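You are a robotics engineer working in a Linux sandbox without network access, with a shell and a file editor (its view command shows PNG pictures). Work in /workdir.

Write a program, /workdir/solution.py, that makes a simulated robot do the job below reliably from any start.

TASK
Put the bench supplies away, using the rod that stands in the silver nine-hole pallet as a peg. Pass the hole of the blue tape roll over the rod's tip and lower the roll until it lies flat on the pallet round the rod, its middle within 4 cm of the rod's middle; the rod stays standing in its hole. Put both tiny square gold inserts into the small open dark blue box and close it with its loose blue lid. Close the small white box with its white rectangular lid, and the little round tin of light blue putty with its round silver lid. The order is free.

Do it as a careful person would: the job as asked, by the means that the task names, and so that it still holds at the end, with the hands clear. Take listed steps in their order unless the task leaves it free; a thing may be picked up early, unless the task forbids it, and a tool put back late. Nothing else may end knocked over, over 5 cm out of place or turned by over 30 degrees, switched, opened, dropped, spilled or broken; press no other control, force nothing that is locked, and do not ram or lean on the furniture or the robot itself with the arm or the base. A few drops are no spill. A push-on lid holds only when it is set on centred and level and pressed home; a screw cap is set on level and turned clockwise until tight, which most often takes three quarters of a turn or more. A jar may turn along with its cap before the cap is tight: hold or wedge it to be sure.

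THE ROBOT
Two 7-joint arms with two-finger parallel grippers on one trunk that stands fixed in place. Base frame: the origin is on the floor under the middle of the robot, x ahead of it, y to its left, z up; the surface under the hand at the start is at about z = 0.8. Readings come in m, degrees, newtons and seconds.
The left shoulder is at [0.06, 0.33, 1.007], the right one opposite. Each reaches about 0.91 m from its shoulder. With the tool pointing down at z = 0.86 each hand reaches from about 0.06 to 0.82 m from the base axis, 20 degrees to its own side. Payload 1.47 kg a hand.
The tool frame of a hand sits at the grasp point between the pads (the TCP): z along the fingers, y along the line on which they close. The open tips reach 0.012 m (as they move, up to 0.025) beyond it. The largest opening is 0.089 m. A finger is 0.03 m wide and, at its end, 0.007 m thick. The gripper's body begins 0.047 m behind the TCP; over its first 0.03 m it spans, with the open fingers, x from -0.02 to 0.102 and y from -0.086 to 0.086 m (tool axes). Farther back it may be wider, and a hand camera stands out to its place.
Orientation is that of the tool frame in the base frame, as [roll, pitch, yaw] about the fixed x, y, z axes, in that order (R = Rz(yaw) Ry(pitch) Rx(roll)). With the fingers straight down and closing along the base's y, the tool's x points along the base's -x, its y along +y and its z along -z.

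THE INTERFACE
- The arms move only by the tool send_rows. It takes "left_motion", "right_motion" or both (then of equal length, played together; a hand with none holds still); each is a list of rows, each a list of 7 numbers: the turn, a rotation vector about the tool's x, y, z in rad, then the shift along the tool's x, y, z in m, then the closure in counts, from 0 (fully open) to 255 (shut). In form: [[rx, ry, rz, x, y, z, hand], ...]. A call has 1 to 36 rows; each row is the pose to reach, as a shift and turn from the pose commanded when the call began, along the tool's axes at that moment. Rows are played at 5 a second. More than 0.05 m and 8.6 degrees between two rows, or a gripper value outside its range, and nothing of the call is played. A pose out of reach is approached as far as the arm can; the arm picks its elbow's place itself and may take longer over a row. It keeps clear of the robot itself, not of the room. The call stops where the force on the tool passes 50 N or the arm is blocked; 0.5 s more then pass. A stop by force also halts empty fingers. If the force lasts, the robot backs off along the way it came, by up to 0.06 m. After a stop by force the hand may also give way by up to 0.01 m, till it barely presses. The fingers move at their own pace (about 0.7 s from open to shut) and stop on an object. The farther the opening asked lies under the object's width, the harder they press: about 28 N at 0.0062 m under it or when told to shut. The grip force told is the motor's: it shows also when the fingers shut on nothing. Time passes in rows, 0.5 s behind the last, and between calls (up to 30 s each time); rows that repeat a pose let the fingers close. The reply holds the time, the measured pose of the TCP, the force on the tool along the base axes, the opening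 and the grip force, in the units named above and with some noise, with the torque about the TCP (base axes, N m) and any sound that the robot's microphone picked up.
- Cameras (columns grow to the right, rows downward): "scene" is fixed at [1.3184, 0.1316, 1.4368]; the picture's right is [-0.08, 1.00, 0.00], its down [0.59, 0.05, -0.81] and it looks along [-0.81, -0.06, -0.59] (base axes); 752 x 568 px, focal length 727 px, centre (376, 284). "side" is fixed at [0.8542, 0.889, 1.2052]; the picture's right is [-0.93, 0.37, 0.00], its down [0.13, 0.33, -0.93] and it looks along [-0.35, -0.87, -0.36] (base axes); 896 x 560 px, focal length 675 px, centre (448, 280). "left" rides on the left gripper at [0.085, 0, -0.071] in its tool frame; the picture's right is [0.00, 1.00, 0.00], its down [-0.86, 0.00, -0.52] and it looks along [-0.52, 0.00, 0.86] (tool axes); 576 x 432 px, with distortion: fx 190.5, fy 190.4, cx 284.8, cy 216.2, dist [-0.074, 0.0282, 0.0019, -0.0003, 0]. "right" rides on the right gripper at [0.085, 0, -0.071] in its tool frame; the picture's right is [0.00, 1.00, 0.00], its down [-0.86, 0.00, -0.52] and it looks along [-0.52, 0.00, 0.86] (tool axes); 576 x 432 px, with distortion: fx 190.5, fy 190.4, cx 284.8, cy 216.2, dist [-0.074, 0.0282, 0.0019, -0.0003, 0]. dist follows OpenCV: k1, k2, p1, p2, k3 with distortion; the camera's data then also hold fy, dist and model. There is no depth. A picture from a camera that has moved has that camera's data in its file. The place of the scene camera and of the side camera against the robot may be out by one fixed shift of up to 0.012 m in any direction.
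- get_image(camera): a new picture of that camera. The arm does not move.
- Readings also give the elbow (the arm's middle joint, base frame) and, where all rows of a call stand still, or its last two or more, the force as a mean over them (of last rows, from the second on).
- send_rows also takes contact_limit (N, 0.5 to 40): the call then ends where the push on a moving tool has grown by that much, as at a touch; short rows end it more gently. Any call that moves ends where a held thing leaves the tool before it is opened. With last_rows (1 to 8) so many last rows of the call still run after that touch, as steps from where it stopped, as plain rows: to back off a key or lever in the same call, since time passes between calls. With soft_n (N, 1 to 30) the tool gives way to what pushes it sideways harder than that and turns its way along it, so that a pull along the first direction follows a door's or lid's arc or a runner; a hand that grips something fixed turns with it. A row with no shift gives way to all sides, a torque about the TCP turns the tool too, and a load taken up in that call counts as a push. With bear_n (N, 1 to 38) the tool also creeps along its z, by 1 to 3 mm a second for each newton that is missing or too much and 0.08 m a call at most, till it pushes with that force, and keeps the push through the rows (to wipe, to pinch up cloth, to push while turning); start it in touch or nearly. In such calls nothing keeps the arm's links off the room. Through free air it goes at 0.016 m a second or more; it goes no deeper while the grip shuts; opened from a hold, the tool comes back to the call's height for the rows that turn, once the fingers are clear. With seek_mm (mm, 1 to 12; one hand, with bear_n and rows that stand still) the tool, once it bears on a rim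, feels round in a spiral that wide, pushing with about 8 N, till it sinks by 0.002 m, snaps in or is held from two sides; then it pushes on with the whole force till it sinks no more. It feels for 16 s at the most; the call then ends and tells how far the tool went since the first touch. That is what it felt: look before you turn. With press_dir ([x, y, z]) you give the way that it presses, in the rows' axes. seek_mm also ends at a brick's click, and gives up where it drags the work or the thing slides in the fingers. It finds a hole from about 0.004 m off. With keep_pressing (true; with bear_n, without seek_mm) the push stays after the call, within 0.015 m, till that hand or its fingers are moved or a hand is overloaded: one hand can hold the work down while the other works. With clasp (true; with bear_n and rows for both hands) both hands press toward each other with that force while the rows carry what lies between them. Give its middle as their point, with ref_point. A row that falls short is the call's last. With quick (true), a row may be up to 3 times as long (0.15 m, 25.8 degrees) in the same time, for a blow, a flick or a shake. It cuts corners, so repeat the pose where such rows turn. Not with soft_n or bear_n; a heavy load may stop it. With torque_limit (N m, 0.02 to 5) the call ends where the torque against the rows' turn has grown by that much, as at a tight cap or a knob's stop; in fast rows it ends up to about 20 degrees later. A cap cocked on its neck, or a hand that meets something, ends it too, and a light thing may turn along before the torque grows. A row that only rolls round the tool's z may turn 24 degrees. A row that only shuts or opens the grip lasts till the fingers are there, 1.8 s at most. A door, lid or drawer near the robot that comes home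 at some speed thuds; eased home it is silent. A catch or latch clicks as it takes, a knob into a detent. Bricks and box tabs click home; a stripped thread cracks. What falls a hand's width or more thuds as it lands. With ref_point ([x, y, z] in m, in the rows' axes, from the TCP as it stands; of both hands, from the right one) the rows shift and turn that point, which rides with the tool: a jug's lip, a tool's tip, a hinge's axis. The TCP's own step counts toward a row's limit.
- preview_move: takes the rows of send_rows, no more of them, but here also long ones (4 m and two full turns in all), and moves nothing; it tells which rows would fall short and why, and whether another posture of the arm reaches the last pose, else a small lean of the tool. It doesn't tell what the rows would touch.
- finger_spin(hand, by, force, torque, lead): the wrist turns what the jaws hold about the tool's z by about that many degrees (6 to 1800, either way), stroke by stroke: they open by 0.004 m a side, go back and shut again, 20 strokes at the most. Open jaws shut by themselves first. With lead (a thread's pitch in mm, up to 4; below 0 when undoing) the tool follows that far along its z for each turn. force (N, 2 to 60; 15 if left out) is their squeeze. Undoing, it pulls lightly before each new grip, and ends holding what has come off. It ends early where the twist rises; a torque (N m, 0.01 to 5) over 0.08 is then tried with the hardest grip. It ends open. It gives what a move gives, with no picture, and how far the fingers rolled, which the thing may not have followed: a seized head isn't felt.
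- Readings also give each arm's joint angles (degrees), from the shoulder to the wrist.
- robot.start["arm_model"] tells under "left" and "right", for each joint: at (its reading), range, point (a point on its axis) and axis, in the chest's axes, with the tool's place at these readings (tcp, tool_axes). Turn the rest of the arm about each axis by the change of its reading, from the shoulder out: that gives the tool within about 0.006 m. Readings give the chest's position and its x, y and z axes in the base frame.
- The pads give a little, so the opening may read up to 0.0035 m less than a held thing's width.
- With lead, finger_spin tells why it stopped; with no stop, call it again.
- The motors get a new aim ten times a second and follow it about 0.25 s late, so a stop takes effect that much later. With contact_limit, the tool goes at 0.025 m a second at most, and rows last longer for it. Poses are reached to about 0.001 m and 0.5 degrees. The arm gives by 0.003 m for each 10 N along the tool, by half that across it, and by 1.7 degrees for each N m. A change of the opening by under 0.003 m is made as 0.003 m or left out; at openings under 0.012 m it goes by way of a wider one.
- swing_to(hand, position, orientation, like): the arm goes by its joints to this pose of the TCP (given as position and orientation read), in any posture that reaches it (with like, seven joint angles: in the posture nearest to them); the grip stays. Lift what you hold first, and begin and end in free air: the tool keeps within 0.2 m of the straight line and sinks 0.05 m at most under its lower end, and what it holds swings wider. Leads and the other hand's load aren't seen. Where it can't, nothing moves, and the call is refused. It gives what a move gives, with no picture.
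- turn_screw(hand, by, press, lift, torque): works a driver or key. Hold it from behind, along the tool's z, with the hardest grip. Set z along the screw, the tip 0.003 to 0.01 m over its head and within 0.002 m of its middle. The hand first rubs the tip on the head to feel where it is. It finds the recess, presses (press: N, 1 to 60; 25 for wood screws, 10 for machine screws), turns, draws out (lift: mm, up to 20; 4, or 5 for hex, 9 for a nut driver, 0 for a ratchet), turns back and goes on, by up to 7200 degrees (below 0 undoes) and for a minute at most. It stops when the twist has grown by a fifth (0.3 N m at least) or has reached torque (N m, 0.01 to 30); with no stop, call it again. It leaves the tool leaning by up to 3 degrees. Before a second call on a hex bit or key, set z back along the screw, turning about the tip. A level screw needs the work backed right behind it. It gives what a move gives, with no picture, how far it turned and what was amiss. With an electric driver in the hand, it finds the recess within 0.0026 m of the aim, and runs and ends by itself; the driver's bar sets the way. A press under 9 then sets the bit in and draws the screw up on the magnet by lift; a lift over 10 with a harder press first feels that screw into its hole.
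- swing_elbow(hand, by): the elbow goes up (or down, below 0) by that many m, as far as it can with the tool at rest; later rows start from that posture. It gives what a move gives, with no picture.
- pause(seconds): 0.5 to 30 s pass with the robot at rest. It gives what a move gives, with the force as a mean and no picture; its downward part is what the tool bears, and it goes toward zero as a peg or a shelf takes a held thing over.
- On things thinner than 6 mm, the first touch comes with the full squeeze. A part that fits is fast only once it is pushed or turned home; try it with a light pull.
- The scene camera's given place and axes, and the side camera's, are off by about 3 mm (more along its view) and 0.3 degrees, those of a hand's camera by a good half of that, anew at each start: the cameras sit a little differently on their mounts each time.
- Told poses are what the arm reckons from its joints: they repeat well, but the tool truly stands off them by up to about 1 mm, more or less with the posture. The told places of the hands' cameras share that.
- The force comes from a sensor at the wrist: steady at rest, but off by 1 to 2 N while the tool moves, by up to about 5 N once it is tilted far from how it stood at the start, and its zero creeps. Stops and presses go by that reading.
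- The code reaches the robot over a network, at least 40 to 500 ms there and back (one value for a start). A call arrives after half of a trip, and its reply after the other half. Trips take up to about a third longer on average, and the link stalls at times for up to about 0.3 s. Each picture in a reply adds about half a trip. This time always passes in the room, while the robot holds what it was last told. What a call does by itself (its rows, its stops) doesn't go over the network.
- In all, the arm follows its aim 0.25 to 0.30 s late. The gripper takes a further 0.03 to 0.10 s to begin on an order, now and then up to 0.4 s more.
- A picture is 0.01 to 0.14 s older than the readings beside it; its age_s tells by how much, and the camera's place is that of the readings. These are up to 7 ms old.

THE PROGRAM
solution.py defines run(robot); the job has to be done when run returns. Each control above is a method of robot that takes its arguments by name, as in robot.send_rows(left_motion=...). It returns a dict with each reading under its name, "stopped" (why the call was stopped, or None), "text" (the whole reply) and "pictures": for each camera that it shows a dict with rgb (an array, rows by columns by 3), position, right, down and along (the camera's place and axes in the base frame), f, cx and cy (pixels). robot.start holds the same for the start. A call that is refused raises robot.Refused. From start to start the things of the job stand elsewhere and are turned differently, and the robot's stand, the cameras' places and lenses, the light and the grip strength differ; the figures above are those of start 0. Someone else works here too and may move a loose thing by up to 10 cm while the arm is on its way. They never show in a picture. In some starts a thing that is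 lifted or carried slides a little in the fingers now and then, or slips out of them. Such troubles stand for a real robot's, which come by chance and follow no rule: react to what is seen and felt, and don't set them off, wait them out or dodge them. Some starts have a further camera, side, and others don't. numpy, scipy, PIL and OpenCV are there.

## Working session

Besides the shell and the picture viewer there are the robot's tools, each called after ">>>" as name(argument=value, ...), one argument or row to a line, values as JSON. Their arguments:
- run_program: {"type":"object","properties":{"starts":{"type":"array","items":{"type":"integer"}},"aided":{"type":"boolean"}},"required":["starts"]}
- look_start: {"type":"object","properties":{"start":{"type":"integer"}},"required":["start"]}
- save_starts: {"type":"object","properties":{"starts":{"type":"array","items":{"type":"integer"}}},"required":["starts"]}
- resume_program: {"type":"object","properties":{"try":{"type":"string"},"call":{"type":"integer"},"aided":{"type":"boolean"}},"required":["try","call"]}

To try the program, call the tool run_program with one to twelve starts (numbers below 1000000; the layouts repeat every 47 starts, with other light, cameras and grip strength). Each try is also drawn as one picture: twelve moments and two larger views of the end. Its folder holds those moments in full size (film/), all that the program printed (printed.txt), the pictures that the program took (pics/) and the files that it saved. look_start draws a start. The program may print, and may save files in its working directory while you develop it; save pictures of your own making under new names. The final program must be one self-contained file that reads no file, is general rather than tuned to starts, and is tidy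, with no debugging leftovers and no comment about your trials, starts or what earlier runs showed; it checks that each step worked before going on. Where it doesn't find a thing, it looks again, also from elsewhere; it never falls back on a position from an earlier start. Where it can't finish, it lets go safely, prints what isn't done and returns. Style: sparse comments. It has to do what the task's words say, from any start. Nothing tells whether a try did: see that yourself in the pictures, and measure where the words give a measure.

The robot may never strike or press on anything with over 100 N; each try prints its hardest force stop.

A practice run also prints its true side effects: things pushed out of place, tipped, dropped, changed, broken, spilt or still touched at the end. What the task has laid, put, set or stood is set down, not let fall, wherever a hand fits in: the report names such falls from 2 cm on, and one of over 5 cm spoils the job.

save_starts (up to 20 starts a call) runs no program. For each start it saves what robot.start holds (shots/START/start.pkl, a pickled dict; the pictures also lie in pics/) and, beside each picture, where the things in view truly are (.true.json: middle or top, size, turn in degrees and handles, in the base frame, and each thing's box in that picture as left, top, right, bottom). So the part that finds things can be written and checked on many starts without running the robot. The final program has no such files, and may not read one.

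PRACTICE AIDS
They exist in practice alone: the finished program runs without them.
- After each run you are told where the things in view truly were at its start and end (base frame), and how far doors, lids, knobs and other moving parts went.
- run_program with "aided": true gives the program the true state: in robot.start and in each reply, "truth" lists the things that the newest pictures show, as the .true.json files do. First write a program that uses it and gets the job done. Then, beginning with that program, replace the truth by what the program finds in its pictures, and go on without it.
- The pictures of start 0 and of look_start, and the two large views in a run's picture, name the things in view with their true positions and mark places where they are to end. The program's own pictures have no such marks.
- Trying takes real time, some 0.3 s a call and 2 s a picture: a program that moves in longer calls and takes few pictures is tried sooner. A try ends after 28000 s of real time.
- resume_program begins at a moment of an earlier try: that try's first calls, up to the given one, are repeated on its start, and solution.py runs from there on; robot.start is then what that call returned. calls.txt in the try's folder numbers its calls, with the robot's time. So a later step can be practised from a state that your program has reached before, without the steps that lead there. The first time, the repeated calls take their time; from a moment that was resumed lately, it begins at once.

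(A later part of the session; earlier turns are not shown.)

```bash
cd /workdir && ls && wc -l src/*.py && cat src/vision.py
```

```text
al.py
build.py
crops.py
data.py
ed.py
elb.py
exp
lay.py
mont.py
pics
plan_test.py
rt.py
runs
shots
showlog.py
solution.py
src
start0
stats.py
summ.py
t1.py
t2.py
t3.py
t4.py
t5.py
t6.py
t7.py
t8.py
t9.py
v
vt.py
zoom.py
  187 src/arms.py
   65 src/dev.py
  566 src/job.py
  528 src/vision.py
 1346 total
"""Put the bench supplies away: tape roll on the rod, inserts in their box, three lids on."""
from contextlib import suppress
from dataclasses import dataclass, replace
from functools import cached_property, lru_cache, partial
from itertools import cycle, product

import cv2
import numpy as np
from scipy import ndimage
from scipy.spatial.transform import Rotation

BENCH = 0.8
UP = np.array([0.0, 0.0, 1.0])


# ---------------------------------------------------------------- geometry

def rotation(vector):
    return Rotation.from_rotvec(vector).as_matrix()


def rotation_vector(R):
    return Rotation.from_matrix(R).as_rotvec()


def spin(degrees):
    c, s = np.cos(np.radians(degrees)), np.sin(np.radians(degrees))
    return np.array([[c, -s, 0], [s, c, 0], [0, 0, 1]])


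def bearing(v):
    return np.degrees(np.arctan2(v[1], v[0]))


def nearest_angle(angle, to, period=360):
    return to + (angle - to + period / 2) % period - period / 2


def apart(a, b):
    return np.hypot(a[0] - b[0], a[1] - b[1])


def ramp(x, low, high):
    return np.clip((x - low) / (high - low), 0, 1)


def rectangle(width, length):
    return np.array([[1, 1], [-1, 1], [-1, -1], [1, -1]]) * [width / 2, length / 2]


def circle(diameter, corners=48):
    a = np.arange(corners) * 2 * np.pi / corners
    return np.c_[np.cos(a), np.sin(a)] * diameter / 2


def raised(polygon, z):
    return np.c_[polygon, np.full(len(polygon), z)]


# ---------------------------------------------------------------- the things

@dataclass(frozen=True, eq=False)
class Kind:
    size: tuple
    tint: str
    period: int = 0     # the turn after which it looks the same; 0 if round
    wall: float = 0     # of a thing that is open at the top
    solid: bool = True  # whether its whole silhouette shows in its tint
    loops: tuple = ()   # further edges as (polygon, depth under the top), the tint to their left
    sure: tuple = (0.6, 0.5)  # the least share of edges and of tint that a sighting needs

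    @property
    def footprint(self):
        return rectangle(*self.size[:2]) if self.period else circle(self.size[0])


HOLES = np.array(list(product((-0.042, 0, 0.042), repeat=2)))
CORNERS = circle(0.03, 16) @ spin(11.25)[:2, :2]
PLATE = [CORNERS + 0.0553 * np.sign(CORNERS), *(circle(0.017, 8)[::-1] + hole for hole in HOLES)]

PALLET = Kind((0.14, 0.14, 0.065), "white", 90, solid=False, sure=(0.48, 0),
              loops=tuple((polygon, 0) for polygon in PLATE))
ROD = Kind((0.01, 0.01, 0.08), "white")
TAPE = Kind((0.112, 0.112, 0.025), "azure", wall=0.019, loops=((circle(0.082)[::-1], 0),))
BLUE_BOX = Kind((0.031, 0.047, 0.047), "navy", 180, 0.002,
                loops=((rectangle(0.027, 0.043)[::-1], 0),))
WHITE_BOX = Kind((0.031, 0.053, 0.044), "white", 180, 0.002,
                 loops=((rectangle(0.027, 0.049)[::-1], 0),))
TIN = Kind((0.038, 0.038, 0.011), "cyan", solid=False, loops=((circle(0.0385), 0),))
BLUE_LID = Kind((0.035, 0.051, 0.012), "navy", 180)
WHITE_LID = Kind((0.035, 0.057, 0.012), "white", 180)
TIN_LID = Kind((0.046, 0.046, 0.0064), "white", solid=False, sure=(0.56, 0.1),
               loops=((circle(0.0456), 0.002), (circle(0.032, 32), 0)))
INSERT = Kind((0.0127, 0.0127, 0.0048), "gold", 90, solid=False, sure=(0.82, 0),
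              loops=((rectangle(0.0124, 0.0124), 0),))

KINDS = {"pallet": PALLET, "tape roll": TAPE, "white box": WHITE_BOX, "blue box": BLUE_BOX,
         "putty tin": TIN, "white lid": WHITE_LID, "blue lid": BLUE_LID, "tin lid": TIN_LID,
         "first insert": INSERT, "second insert": INSERT}


@dataclass(frozen=True, eq=False)
class Thing:
    kind: Kind
    middle: np.ndarray
    axes: np.ndarray
    match: float = 0.0

    @classmethod
    def resting(cls, kind, xy, yaw=0.0, on=BENCH):
        return cls(kind, np.array([xy[0], xy[1], on + kind.size[2] / 2]), spin(yaw))

    @property
    def yaw(self):
        return bearing(self.axes[:, 0])

    @cached_property
    def corners(self):
        outline, half = self.kind.footprint, self.kind.size[2] / 2
        return np.r_[raised(outline, half), raised(outline, -half)] @ self.axes.T + self.middle

    @property
    def top(self):
        return self.corners[:, 2].max()

    @property
    def bottom(self):
        return self.corners[:, 2].min()

    def aside(self, points):
        """Level distance of points from the thing, below zero over or under it."""
        size = self.kind.size
        offset = abs((points - self.middle) @ spin(self.yaw)[:, :2])
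        if self.kind.period:
            x, y = offset[..., 0] - size[0] / 2, offset[..., 1] - size[1] / 2
            distance = np.where((x > 0) & (y > 0), np.hypot(x, y), np.maximum(x, y))
        else:
            distance = np.hypot(offset[..., 0], offset[..., 1]) - size[0] / 2
        return np.maximum(distance, -distance - self.kind.wall) if self.kind.wall else distance

    def edges(self, eye, spacing=0.002):
        """Points and directions of the edges that show from the eye."""
        half = self.kind.size[2] / 2
        eye = (eye - self.middle) @ self.axes
        loops = [raised(polygon, half - depth) for polygon, depth in self.kind.loops]
        lines = [np.stack([loop, np.roll(loop, -1, 0)], 1) for loop in loops]
        if self.kind.solid:
            a = self.kind.footprint
            b = np.roll(a, -1, 0)
            side = (((b - a)[:, ::-1] * [1, -1] * (eye[:2] - a)).sum(1) > 0).astype(int)
            for p, q, sense in ((raised(a, half), raised(b, half), int(eye[2] > half) - side),
                                (raised(a, -half), raised(b, -half), side - int(eye[2] < -half)),
                                (raised(a, half), raised(a, -half), side - np.roll(side, 1))):
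                lines += [np.stack([p, q], 1)[sense > 0], np.stack([q, p], 1)[sense < 0]]
        start, end = np.concatenate(lines).transpose(1, 0, 2)
        length = np.linalg.norm(end - start, axis=1)
        count = np.maximum(np.round(length / spacing).astype(int) - 1, 1)
        line = np.repeat(np.arange(len(count)), count)
        share = (np.arange(len(line)) - (np.cumsum(count) - count)[line] + 1) / (count[line] + 1)
        points = start[line] + (end - start)[line] * share[:, None]
        directions = ((end - start) / length[:, None])[line]
        return points @ self.axes.T + self.middle, directions @ self.axes.T


# ---------------------------------------------------------------- the gripper's shape

def finger_reach(gap):
    """How far the tips stand beyond the TCP; they swing on 55 mm links."""
    return np.sqrt(0.055 ** 2 - (gap / 2 - 0.009) ** 2) - 0.03


def gripper_blocks(gap):
    """Lowest and highest corner of each block in the tool frame: fingers, palm, the rest."""
    tip, pad = finger_reach(gap), gap / 2
    finger = np.array([[[-0.016, pad, tip - 0.042], [0.016, pad + 0.007, tip]],
                       [[-0.009, pad, tip - 0.042], [0.009, pad + 0.013, tip - 0.008]],
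                       [[-0.016, pad, tip - 0.06], [0.016, pad + 0.02, tip - 0.034]],
                       [[-0.012, pad, tip - 0.075], [0.012, pad + 0.042, tip - 0.048]]])
    body = np.array([[[-0.022, -0.055, -0.077], [0.022, 0.055, -0.047]],
                     [[-0.042, -0.055, -0.15], [0.042, 0.055, -0.077]],
                     [[0.04, -0.017, -0.11], [0.105, 0.017, -0.06]],
                     [[-0.065, -0.018, -0.125], [-0.03, 0.018, -0.078]],
                     [[-0.125, -0.055, -0.3], [0.05, 0.055, -0.195]]])
    return np.r_[finger, finger * [1, -1, 1], body]


@lru_cache(maxsize=None)
def gripper_points(gap, spacing=0.011):
    """Points on the faces of the gripper that can come lowest."""
    points = []
    for low, high in gripper_blocks(gap):
        step = spacing / 5 if high[2] == finger_reach(gap) else spacing
        counts = np.ceil(abs(high - low) / step).astype(int) + 1
        grid = np.array(list(product(*map(np.linspace, low, high, counts))))
        points.append(grid[(grid[:, 0] == low[0]) | (grid[:, 2] == high[2])])
    return np.concatenate(points)


def clearance(points, things):
    return min((np.maximum(thing.aside(points), points[:, 2] - thing.top).min()
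                for thing in things), default=1.0)


def lift_needed(points, things, margin, floor=BENCH, over=None):
    """How far the points must rise to stay over the floor and a margin away from the things."""
    level = np.full(points.shape[:-1], floor)
    for thing in things:
        near = thing.aside(points) < margin
        level[near] = np.maximum(level[near], thing.top + (over or margin))
    return (level - points[..., 2]).max(-1)


# ---------------------------------------------------------------- seeing

EDGE_COLOURS = {"white": (0.33, 0.33, 0.33), "navy": (-0.8, -0.8, 1.6), "azure": (-1.2, 0, 1.2),
                "cyan": (0, 0.5, 0.5), "gold": (1.0, 0.5, -0.9)}


class View:
    """A picture in units of the bench's grey, with the camera that took it."""

    def __init__(self, picture, mount=None):
        self.picture = picture
        self.on_hand = mount is not None
        self.mount = mount if self.on_hand else np.zeros(6)
        self.told_axes = np.array([picture["right"], picture["down"], picture["along"]]).T
        rgb = np.asarray(picture["rgb"], np.float32)
        rows = len(rgb)
        part = rgb[:rows // 2] if self.on_hand else rgb[rows // 3:]
        part = part[::4, ::4].reshape(-1, 3)
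        level = part.mean(1)
        grey = part[(np.ptp(part, axis=1) < 0.35 * level) & (level > 15) & (level < 140)]
        grey = np.median(grey, axis=0) if len(grey) > 50 else np.full(3, 70, np.float32)
        self.image = np.minimum(rgb / grey, 255 / grey.max())
        self.clear = np.zeros(rgb.shape[:2], np.float32)
        self.clear[3:-3, 3:-3] = 1
        self.cache = {}

    @property
    def eye(self):
        return self.picture["position"] + self.told_axes @ self.mount[:3]

    @property
    def axes(self):
        return self.told_axes @ rotation(self.mount[3:])

    def project(self, points):
        p = self.picture
        c = (points - self.eye) @ self.axes
        depth = np.maximum(c[..., 2], 0.3 * np.hypot(c[..., 0], c[..., 1]) + 1e-6)
        x, y = c[..., 0] / depth, c[..., 1] / depth
        k1, k2, p1, p2, k3 = p.get("dist", np.zeros(5))
        r2 = x * x + y * y
        s = 1 + r2 * (k1 + r2 * (k2 + r2 * k3))
        u = x * s + 2 * p1 * x * y + p2 * (r2 + 2 * x * x)
        v = y * s + 2 * p2 * x * y + p1 * (r2 + 2 * y * y)
        return np.stack([p["f"] * u + p["cx"], p.get("fy", p["f"]) * v + p["cy"]], -1) - 0.5

    def hide(self, points):
        hull = cv2.convexHull(np.round(self.project(points)).astype(np.int32))
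        cv2.fillConvexPoly(self.clear, hull, 0)

    def hide_thing(self, thing):
        corners = thing.middle + 1.08 * (thing.corners - thing.middle)
        if not thing.kind.wall:
            return self.hide(corners)
        inner = (thing.corners - thing.middle) @ thing.axes * [0.62, 0.62, 1]
        rims = np.r_[corners, inner @ thing.axes.T + thing.middle].reshape(4, -1, 3)
        for k in range(rims.shape[1]):
            self.hide(np.r_[rims[:, k - 1], rims[:, k]])

    def shows(self, points):
        return sample(self.clear, self.project(points))

    def channel(self, tint):
        if ("channel", tint) not in self.cache:
            self.cache["channel", tint] = self.image @ np.float32(EDGE_COLOURS[tint])
        return self.cache["channel", tint]

    def slopes(self, tint):
        if ("slopes", tint) not in self.cache:
            down, right = np.gradient(cv2.GaussianBlur(self.channel(tint), (0, 0), 0.8))
            norm = np.sqrt(down ** 2 + right ** 2 + 0.12 ** 2)
            self.cache["slopes", tint] = np.dstack([right / norm, down / norm])
        return self.cache["slopes", tint]

    def tinted(self, tint):
        """How well each pixel has this colour, from 0 to 1."""
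        if ("tinted", tint) not in self.cache:
            r, g, b = cv2.split(cv2.GaussianBlur(self.image, (0, 0), 0.7))
            most = np.maximum(np.maximum(r, g), b) + 0.15
            red, blue = (r - g) / most, (b - g) / most
            self.cache["tinted", tint] = {
                "white": lambda: ramp(np.minimum(r, b), 1.2, 2.2) * ramp(abs(red - blue), 0.3, 0.2),
                "navy": lambda: ramp(blue, 0.3, 0.45),
                "azure": lambda: ramp(blue, 0.15, 0.25) * ramp(blue, 0.52, 0.44) * ramp(b, 1, 1.5),
                "cyan": lambda: ramp(-red, 0.17, 0.25) * ramp(g, 1.2, 1.8),
                "gold": lambda: ramp(-blue, 0.12, 0.28) * ramp(-blue - 1.4 * red, 0, 0.08),
            }[tint]()
        return self.cache["tinted", tint]

    def tint_share(self, thing):
        kind = thing.kind
        ring = kind.footprint * (1 - kind.wall / kind.size[0] * 0.8 if kind.wall else 0.7)
        ring = raised(np.r_[ring, (ring + np.roll(ring, 1, 0)) / 2], kind.size[2] / 2)
        points = ring @ thing.axes.T + thing.middle
        return np.average(sample(self.tinted(kind.tint), self.project(points)),
                          weights=self.shows(points) + 1e-6)

    def outline(self, thing, spacing=0.002):
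        """The thing's edge points, their pixels, and the normals that lead out of its tint."""
        points, directions = thing.edges(self.eye, spacing)
        pixels, ahead = self.project(np.stack([points, points + 1e-4 * directions]))
        along = ahead - pixels
        along /= np.linalg.norm(along, axis=1, keepdims=True) + 1e-12
        return points, pixels, along[:, ::-1] * [-1, 1]


def sample(image, pixels):
    grid = pixels.astype(np.float32).reshape(-1, pixels.shape[-2], 2)
    values = cv2.remap(image, grid, None, cv2.INTER_LINEAR)
    return values.reshape(pixels.shape[:-1] + image.shape[2:])


def measure_edges(view, thing, span):
    """Offsets in pixels from the thing's outline to the picture's edges, and their Jacobian.

    Columns: shift and turn of the thing, swelling of its edges, shift and turn of the camera."""
    points, pixels, normals = view.outline(thing)
    shown = sample(view.clear, pixels) > 0.99
    if shown.sum() < 4:
        return np.zeros(0), np.zeros(0), np.zeros((0, 13))
    points, pixels, normals = points[shown], pixels[shown], normals[shown]
    steps = np.arange(-span - 1.5, span + 1.6, 0.25)
    line = pixels[:, None] + steps[:, None] * normals[:, None]
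    beside = (normals[:, ::-1] * [-1, 1])[:, None]
    profile = np.mean([sample(view.channel(thing.kind.tint), line + k * beside)
                       for k in (-0.8, 0, 0.8)], axis=0)
    drop = -4 * ndimage.gaussian_filter1d(profile, 2.2, axis=1, order=1, mode="nearest")
    peak = (drop > np.roll(drop, 1, 1)) & (drop >= np.roll(drop, -1, 1)) & (abs(steps) <= span)
    merit = peak * np.minimum(drop, 0.3 + 0.3 * drop) / (1 + (steps / span) ** 2)
    index, best = np.arange(len(drop)), np.clip(merit.argmax(1), 1, len(steps) - 2)
    before, at, after = (drop[index, best + k] for k in (-1, 0, 1))
    offset = steps[best] + 0.125 * (after - before) / np.maximum(2 * at - before - after, 1e-6)
    strength = ramp(at, 0.04, 0.16) * peak[index, best]
    moved = view.project(points + 1e-5 * np.eye(3)[:, None])
    pull = ((moved - pixels) * normals).sum(-1).T / 1e-5
    jacobian = np.c_[pull, np.cross(points - thing.middle, pull), np.ones(len(pull)),
                     -pull @ view.axes, -np.cross(points - view.eye, pull) @ view.axes]
    return np.where(strength > 0, offset, 0), strength, jacobian


ON_BENCH = (0.02, 0.02, 0.0003, 1e-5, 1e-5, 0.5)


def refine(thing, views, give=ON_BENCH, frame=np.eye(3), spans=(6, 4, 3, 2, 2)):
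    """Fit the pose to the edges; give is the expected error in each shift and turn of frame."""
    if not thing.kind.period:
        give = (*give[:5], 1e-5)
    both = np.kron(np.eye(2), frame)
    prior = np.eye(7) / 0.3 ** 2
    prior[:6, :6] = both @ np.diag(np.power(give, -2.0)) @ both.T
    state, fitted = np.zeros(7), thing
    for span in spans:
        offset, strength, jacobian = map(np.concatenate, zip(
            *(measure_edges(view, fitted, span) for view in views)))
        if len(offset) < 8:
            return replace(thing, match=0.0)
        jacobian, step = jacobian[:, :7], np.zeros(7)
        offset = offset - state[6]
        for scale in (0.7, 0.4, 0.25, 0.2):
            weight = strength / (1 + ((offset - jacobian @ step) / (scale * span)) ** 2) / 0.5 ** 2
            step = np.linalg.solve(jacobian.T * weight @ jacobian + prior,
                                   jacobian.T @ (weight * offset) - prior @ state)
        state += step
        match = np.mean(strength * ramp(abs(offset - jacobian @ step), 1.6, 0.8))
        fitted = Thing(thing.kind, thing.middle + state[:3],
                       rotation(state[3:6]) @ thing.axes, match)
    return fitted


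def refit_held(load, view, axes):
    """A gripped thing can slide along the pads and turn between them."""
    sag = 0.05 if load.kind is TAPE else 1e-5
    firm = refine(load, [view], (0.002, 0.002, 0.0003 + sag / 20, sag, 0.003, 1e-5), axes)
    shift = np.linalg.norm(firm.middle - load.middle)
    if firm.match > max(load.kind.sure[0], load.match - 0.15) and shift < 0.0015 + sag / 10:
        return firm
    fits = []
    for drop, turn in product((0, 0.004, 0.008, -0.004), (0, 0.2, -0.2, 0.4, -0.4)):
        guess = Thing(load.kind, load.middle - drop * UP, rotation(turn * axes[:, 1]) @ load.axes)
        fit = refine(guess, [view], (0.004, 0.002, 0.003, sag, 0.1, 1e-5), axes)
        fits.append((fit.match - 3 * abs(drop) - 0.25 * abs(fit.axes[2] - load.axes[2]).sum(), fit))
    best = max(fits, key=lambda pair: pair[0])[1]
    note("   refit", firm.match, shift, "->", best.match, (best.middle - load.middle) @ axes, np.degrees(rotation_vector(best.axes @ load.axes.T) @ axes))  # DEV
    return best if best.match > load.kind.sure[0] else replace(load, match=0.0)


def colour_spots(kind, views, centre, radius, on, count):
    """Places where the views agree on a patch of the kind's colour and size."""
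    cell = 0.003
    span = np.arange(-radius - 0.03, radius + 0.03, cell)
    x, y = np.meshgrid(centre[0] + span, centre[1] + span)
    plane = np.dstack([x, y, np.full_like(x, on + 0.8 * kind.size[2])])
    width = np.mean(kind.size[:2]) / cell
    total, weight = 0, 0.5
    for view in views:
        pixels = view.project(plane)
        shown = sample(view.clear, pixels) * (1 if view.on_hand else 0.5)
        patch = sample(view.tinted(kind.tint), pixels)
        if kind.wall:
            plug = cv2.getStructuringElement(cv2.MORPH_ELLIPSE, (int(kind.size[0] / cell) | 1,) * 2)
            patch = cv2.morphologyEx(patch * (shown > 0), cv2.MORPH_CLOSE, plug)
        total, weight = total + shown * patch, weight + shown
    mean = total / weight
    blob = cv2.GaussianBlur(mean, (0, 0), 0.3 * width) - cv2.GaussianBlur(mean, (0, 0), 0.7 * width)
    peak = (blob == ndimage.maximum_filter(blob, int(0.6 * width) + 3)) & (blob > 0.015)
    peak &= np.hypot(x - centre[0], y - centre[1]) < radius
    return plane[peak][np.argsort(-blob[peak])[:count]]


def best_overlay(guess, views):
    """Slide and turn the guess to where its outline lies best on the edges of all views."""
    kind, cell = guess.kind, 0.002
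    side = np.arange(-9, 10) * cell
    shifts = raised(np.array(list(product(side, side))), 0)
    turns = np.arange(0, kind.period or 1, np.clip(0.3 / kind.size[1], 3, 10))
    poses = [replace(guess, axes=spin(turn) @ guess.axes) for turn in turns]
    total, weight = np.zeros((len(poses), len(side), len(side))), 0.3
    for view in views:
        shown = view.shows(guess.corners).mean() * (1 if view.on_hand else 0.5)
        if shown < 0.3:
            continue
        slide = view.project(guess.middle + shifts) - view.project(guess.middle)
        scores = []
        for pose in poses:
            _, pixels, normals = view.outline(pose, max(0.003, kind.size[1] / 12))
            slopes = sample(view.slopes(kind.tint), pixels + slide[:, None])
            scores.append(slopes.reshape(len(slide), -1) @ -normals.ravel() / len(normals))
        scores = np.reshape(scores, total.shape)
        slack = 3 if view.on_hand else 13
        total += shown * (0.8 * ndimage.maximum_filter(scores, (1, slack, slack)) + 0.2 * scores)
        weight += shown
    turn, shift = divmod(total.argmax(), len(shifts))
    return replace(poses[turn], middle=guess.middle + shifts[shift], match=total.max() / weight)


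def search(kind, views, centre, radius, on=BENCH, count=6):
    """Candidates for a thing of this kind, the best first."""
    found = [best_overlay(Thing.resting(kind, spot, on=on), views)
             for spot in colour_spots(kind, views, centre, radius, on, count)]
    return sorted(found, key=lambda thing: -thing.match)


def confirm(guess, views, share=0.3):
    """The guess fitted in the nearest view that plainly shows that share of it, or None."""
    for view in sorted(views, key=lambda view: np.linalg.norm(view.eye - guess.middle)):
        if view.on_hand and apart(view.eye, guess.middle) < 0.33:
            fitted = refine(guess, [view])
            shown = sample(view.clear, view.outline(fitted)[1])
            edges, tint = guess.kind.sure
            if (shown.sum() > share * min(len(shown), 130)
                    and fitted.match > edges and view.tint_share(fitted) >= tint):
                return fitted
    return None


def gold_inside(box, view):
    """The share of the box's floor that shows gold."""
    half = np.array(box.kind.size) / 2 - 0.004
    floor = np.array(list(product(*np.linspace(-half[:2], half[:2], 20).T, [0.002 - half[2]])))
    pixels = view.project(floor @ box.axes.T + box.middle)
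    red, _, blue = sample(cv2.GaussianBlur(view.image, (0, 0), 1.2), pixels).T
    return np.mean(red > 0.9 * blue + 0.02)


MOUNT_GIVE = np.array([0.002] * 3 + [0.004] * 3)


def calibrate(mount, things, views):
    """Correct a hand camera's mount, in place, so that its views agree on where things lie."""
    things = list(things)
    give = np.r_[MOUNT_GIVE, np.tile([0.02, 0.02, 0.5, 0.3], len(things))]
    swell = np.zeros(len(things))
    for span in (5, 4, 3, 2, 2):
        offsets, weights, rows = [], [], []
        for (k, thing), view in product(enumerate(things), views):
            offset, strength, jacobian = measure_edges(view, thing, span)
            if len(offset) and strength.mean() > 0.6:
                row = np.zeros((len(offset), len(give)))
                row[:, :6] = jacobian[:, 7:]
                row[:, 6 + 4 * k:10 + 4 * k] = jacobian[:, [0, 1, 5, 6]]
                rows.append(row)
                offsets.append(offset - swell[k])
                weights.append(strength * min(1, 30 / len(offset)))
        if not rows:
            break
        offset, strength, jacobian = map(np.concatenate, (offsets, weights, rows))
        step, known = np.zeros(len(give)), np.r_[mount, np.zeros(len(give) - 6)]
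        for scale in (0.7, 0.4, 0.25, 0.2):
            weight = strength / (1 + ((offset - jacobian @ step) / (scale * span)) ** 2) / 0.5 ** 2
            step = np.linalg.solve(jacobian.T * weight @ jacobian + np.diag(give ** -2.0),
                                   jacobian.T @ (weight * offset) - known / give ** 2)
        mount += step[:6]
        for k, (x, y, turn, more) in enumerate(step[6:].reshape(-1, 4)):
            swell[k] += more
            things[k] = replace(things[k], middle=things[k].middle + [x, y, 0],
                                axes=rotation(turn * UP) @ things[k].axes)


def rod_in(pallet, hole):
    return Thing.resting(ROD, pallet.middle + pallet.axes[:, :2] @ hole, on=pallet.top)


def rod_contrast(rod, views):
    """How clearly the views show two upright edges where the rod would stand."""
    line = rod.middle + np.outer(np.linspace(-0.03, 0.035, 30), UP)
    total, weight = 0, 1
    for view in views:
        across = np.cross(rod.middle - view.eye, UP)
        across /= np.linalg.norm(across)
        band = line + np.linspace(-0.009, 0.009, 19)[:, None, None] * across
        profile = np.log(sample(view.channel("white"), view.project(band)) + 0.3)
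        steps = abs(ndimage.uniform_filter1d(profile[2:] - profile[:-2], 7, axis=1))
        both = np.minimum(steps[:7].max(0), steps[-7:].max(0))
        shown = view.shows(line) * min(np.linalg.norm(np.ptp(view.project(line), axis=0)), 40)
        total, weight = total + shown @ np.minimum(both, 0.5), weight + shown.sum()
    return total / weight / 0.5
```

```bash
cd /workdir && cat src/arms.py src/dev.py build.py
```

```text
# ---------------------------------------------------------------- the arms

UPRIGHT = [0, -20, 0, 108, 0, 92, 0]  # joint angles with the elbow over the shoulder
CAMERA = np.array([0.085, 0.0, -0.071])
GAPS = (0, 0.008, 0.0141, 0.0189, 0.0368, 0.0541, 0.072, 0.0888)
CLOSURES = (255, 230, 215, 200, 150, 100, 50, 0)


class Trouble(Exception):
    """A step went wrong and has to be begun again."""


def tool_axes(heading, lean, roll=180.0):
    return Rotation.from_euler("xyz", [roll, -lean, heading], degrees=True).as_matrix()


@dataclass(frozen=True, eq=False)
class Pose:
    """The camera's side of the hand points along heading, and the fingers lean that way."""
    position: np.ndarray
    heading: float
    lean: float
    roll: float = 180.0

    @classmethod
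    def bringing(cls, offset, point, heading, lean):
        """The pose that brings a point of the tool frame to a point of the room."""
        return cls(point - tool_axes(heading, lean) @ offset, heading, lean)

    @cached_property
    def axes(self):
        return tool_axes(self.heading, self.lean, self.roll)

    @property
    def numbers(self):
        return np.r_[self.position, self.heading, self.lean]

    def shifted(self, by):
        return Pose(self.position + by, self.heading, self.lean)

    def lifted(self, by):
        return self.shifted(by * UP)

    def to_room(self, points):
        return points @ self.axes.T + self.position

    def carry(self, held):
        return replace(held, middle=self.to_room(held.middle), axes=self.axes @ held.axes)

    def take(self, thing):
        return replace(thing, middle=(thing.middle - self.position) @ self.axes,
                       axes=self.axes.T @ thing.axes)

    def steps_to(self, other, step):
        change = other.numbers - self.numbers
        count = int(max(np.linalg.norm(change[:3]) / step, np.linalg.norm(change[3:]) / 7.8)) + 1
        rows = np.linspace(self.numbers, other.numbers, count + 1)[1:]
        return [Pose(row[:3], *row[3:]) for row in rows]

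    def near(self, other, distance, angle):
        change = other.numbers - self.numbers
        return np.linalg.norm(change[:3]) < distance and np.linalg.norm(change[3:]) < angle


class Arm:
    def __init__(self, robot, readings, name):
        self.robot, self.readings, self.name = robot, readings, name
        self.side = 1 if name == "left" else -1
        self.shoulder = readings["chest position"] + np.array([0.06, 0.33 * self.side, 0])
        self.rest = Pose(np.array([0.42, 0.33 * self.side, 1.14]), 0, 0)
        self.mount = np.zeros(6)
        self.opening = GAPS[-1]
        self.held = None

    def read(self, key):
        return self.readings[f"{self.name}_{key}"]

    @property
    def pose(self):
        position = np.array(self.read("position"))
        roll, pitch, yaw = self.read("orientation")
        forearm = bearing(position - self.read("elbow"))
        unwound = forearm + self.side * self.read("joint angles")[6]
        return Pose(position, nearest_angle(yaw, unwound), -pitch, roll)

    @property
    def gripping(self):
        return self.opening == 0 and self.read("finger_gap") > 0.003

    def azimuth(self, point):
        return bearing(point - self.shoulder)

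    def stretch(self, pose):
        """Distance from the shoulder to the wrist."""
        along = pose.axes[:, 2]
        span = pose.position - 0.247 * along - self.shoulder
        return np.hypot(span @ along, np.linalg.norm(np.cross(span, along)) - 0.076)

    def strain(self, pose, limit=0.638):
        """A cost that grows toward the limits of the arm."""
        stretch, twist = self.stretch(pose), pose.heading - self.azimuth(pose.position)
        sway = np.sin(np.radians(pose.lean)) * np.sin(np.radians(twist))
        wrist = apart(pose.position - 0.247 * pose.axes[:, 2], self.shoulder)
        if not 0.19 < stretch < limit or wrist < 0.22 or abs(twist) > 125 or abs(sway) > 0.45:
            return np.inf
        return (3 * ramp(stretch, 0.59, 0.64) ** 2 + 2 * ramp(wrist, 0.34, 0.22) ** 2
                + (twist / 110) ** 2 + (sway / 0.4) ** 2)

    def rows(self, poses):
        here, closure = self.pose, np.interp(self.opening, GAPS, CLOSURES)
        return [np.r_[rotation_vector(here.axes.T @ pose.axes),
                      (pose.position - here.position) @ here.axes, closure].tolist()
                for pose in poses]

    def call(self, control, **arguments):
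        reply = control(**arguments)
        self.readings.update(reply)
        if self.held and not self.gripping:
            raise Trouble("it slipped from the fingers")
        return reply

    def send(self, poses, **guard):
        return self.call(self.robot.send_rows, **{f"{self.name}_motion": self.rows(poses)}, **guard)

    def follow(self, poses, step=0.04):
        """Go through free air."""
        way = [pose for a, b in zip([self.pose, *poses], poses) for pose in a.steps_to(b, step)]
        while way:
            part, way = way[:20], way[20:]
            reply = self.send(self.pose.steps_to(part[0], 0.048) + part[1:])
            if not (way or reply["stopped"] or self.pose.near(part[-1], 0.003, 2)):
                reply = self.send(self.pose.steps_to(part[-1], step))
            if reply["stopped"] or not self.pose.near(part[-1], 0.04 if way else 0.015, 6):
                raise Trouble(f"the {self.name} arm did not get there")

    def move(self, pose, step=0.04):
        self.follow([pose], step)

    def feel(self, pose, step=0.005, force=3.0):
        """Go toward the pose until something is touched; tells whether it was."""
        way = self.pose.steps_to(pose, step)
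        return any(self.send(way[k:k + 36], contact_limit=force)["stopped"]
                   for k in range(0, len(way), 36))

    def press(self, force, **more):
        """Bear straight down; tells whether something snapped home."""
        here = self.pose
        reply = self.send([here] * 6, bear_n=force, press_dir=(-UP @ here.axes).tolist(), **more)
        push = max(self.read("wrist_force")[2], 0)
        eased = self.send([self.pose.lifted(0.0003 * push)])
        return "snap" in f"{reply.get('heard')} {eased.get('heard')}"

    def grip(self, opening):
        self.opening, self.held = opening, None
        self.send([self.pose] * 2)

    def keep_elbow_up(self):
        elbow = (self.read("elbow") - self.shoulder) @ spin(self.azimuth(self.pose.position))
        if self.side * elbow[1] > 0.07:
            note("elbow", elbow)  # DEV
            with suppress(self.robot.Refused):
                self.call(self.robot.swing_elbow, hand=self.name, by=0.1)

    def swing_to_rest(self):
        self.call(self.robot.swing_to, hand=self.name, position=self.rest.position.tolist(),
                  orientation=[180, 0, 0], like=UPRIGHT)

    def picture(self):
        self.call(self.robot.pause, seconds=0.5)
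        return View(self.robot.get_image(camera=self.name)["pictures"][self.name], self.mount)

    def look(self):
        """A view without the hand and its load; the load's seat in the hand is measured anew."""
        view, pose = self.picture(), self.pose
        if self.held:
            self.held = pose.take(refit_held(pose.carry(self.held), view, pose.axes))
            view.hide_thing(pose.carry(self.held))
        for block in gripper_blocks(self.read("finger_gap"))[:9]:
            view.hide(pose.to_room(np.array(list(product(*block.T)))))
        return view

    def body(self, spacing=0.011):
        """Points of the hand and its load in the tool frame."""
        points = gripper_points(round(max(self.read("finger_gap"), self.opening), 3), spacing)
        return np.r_[points, self.held.corners] if self.held else points


# ---- development only
import pickle, time, traceback
_LOG, _PICS, _STATE = [], [], {"t": 0, "n": 0, "truth": {}, "last": {}, "elbow": 0}
_ALL = []
_NAMES = {'masking tape': 'tape roll', 'aluminium rod pallet': 'pallet', 'insert box': 'blue box', 'label box': 'white box', 'putty tin': 'putty tin', 'putty tin lid': 'tin lid', 'insert box lid': 'blue lid', 'label box lid': 'white lid', 'carbide rod blank': 'rod', 'square carbide insert': 'insert'}
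def _fmt(x):
    if isinstance(x, (float, np.floating)): return ('%.4f' % x).replace('0.', '.', 1) if abs(x) < 1 else '%.3f' % x if abs(x) < 1.5 else '%.1f' % x
    if isinstance(x, (np.ndarray, list, tuple)): return '[' + ' '.join(map(_fmt, x)) + ']'
    return str(x)
def note(*a): _LOG.append('%3d %5.1f ' % (_STATE["n"], _STATE["t"]) + ' '.join(map(_fmt, a)))
def _true(name, near):
    c = _STATE["truth"].get('insert' if 'insert' in name else name)
    return min(c, key=lambda t: apart(t['centre'], near)) if c else None
def note_things(job, tag):
    out = []
    for n, t in [*job.things.items(), *(('rod', r) for r in job.rods[:1])]:
        u = _true(n, t.middle)
        out.append('%s %.2f' % (n, t.match) + (' %.0fmm' % (1000 * apart(u['centre'], t.middle)) if u else _fmt(t.middle[:2])))
    note(tag, '; '.join(out), 'MISSING' if len(job.things) < len(KINDS) else '')
def note_place(job, arm, target):
    load = arm.pose.carry(arm.held); name = next(n for n, k in KINDS.items() if k is load.kind)
    box = job.things[target]; a, b = _true(name, load.middle), _true(target, box.middle)
    if a and b:
        R = spin(arm.pose.heading)
        note('   err load', (load.middle - a['centre']) @ R, 'box', (box.middle - b['centre']) @ R, 'tilt', a['tilt'], float(np.degrees(np.arccos(min(1, load.axes[2, 2])))))
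class _Robot:
    def __init__(s, robot):
        s.r, s.start, s.Refused = robot, robot.start, robot.Refused
        s.take(robot.start)
    def take(s, rep):
        _STATE["t"] = rep.get('time_s', _STATE["t"])
        _STATE["last"].update({k: v for k, v in rep.items() if k not in ('pictures', 'text')})
        fresh = {}
        for t in rep.get('truth') or []:
            if t['name'] in _NAMES: fresh.setdefault(_NAMES[t['name']], []).append(t)
        if 'insert' in fresh: fresh['insert'] += _STATE["truth"].get('insert', [])[:40]
        _STATE["truth"].update(fresh)
        if 'right_elbow' in rep: _ALL.append((_STATE['n'], {k: v for k, v in rep.items() if k.startswith(('left_', 'right_'))}))
        if 'right_elbow' in rep: _STATE["elbow"] = min(_STATE["elbow"], rep['right_elbow'][1])
    def __getattr__(s, name):
        def call(**kw):
            rep = getattr(s.r, name)(**kw)
            _STATE["n"] += 1
            s.take(rep)
            if name == 'get_image': _PICS.append((_STATE["n"], kw['camera'], dict(_STATE["last"])))
            odd = {k: v for k, v in rep.items() if k not in s.start and not any(w in k for w in ('mean force', 'joints allow', 'taken', 'truth', 'stopped in row', 'heard'))}
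            if rep.get('heard', 'snap') != 'snap': odd['heard'] = rep['heard']
            if odd or (rep.get('stopped') and 'as much as was asked' not in rep['stopped']): note('  >>', name, {k: v for k, v in kw.items() if k in ('bear_n', 'seek_mm')}, (rep.get('stopped') or '')[:150], str(odd)[:300])
            return rep
        return call
_run, _print = run, print
def print(*a):
    note('PRINT', *a); _print(*a)
def run(robot):
    t0 = time.process_time()
    try:
        _run(_Robot(robot))
    except Exception:
        print(traceback.format_exc()[-700:])
    note('end cpu', time.process_time() - t0, 'elbow', _STATE["elbow"])
    open('notes.txt', 'w').write('\n'.join(_LOG) + '\n')
    pickle.dump(_ALL, open('all.pkl', 'wb'))
    pickle.dump(_PICS, open('looks.pkl', 'wb'))
import sys
final='final' in sys.argv
s=''.join(open(f'src/{p}.py').read() for p in ('vision','arms','job'))
if final: s=''.join(l for l in s.splitlines(True) if '# DEV' not in l)
else:
    s+=open('src/dev.py').read()
    for extra in sys.argv[1:]: s+=open(extra).read()
open('solution.py','w').write(s); compile(s,'solution.py','exec'); print(len(s.splitlines()),'lines')
```

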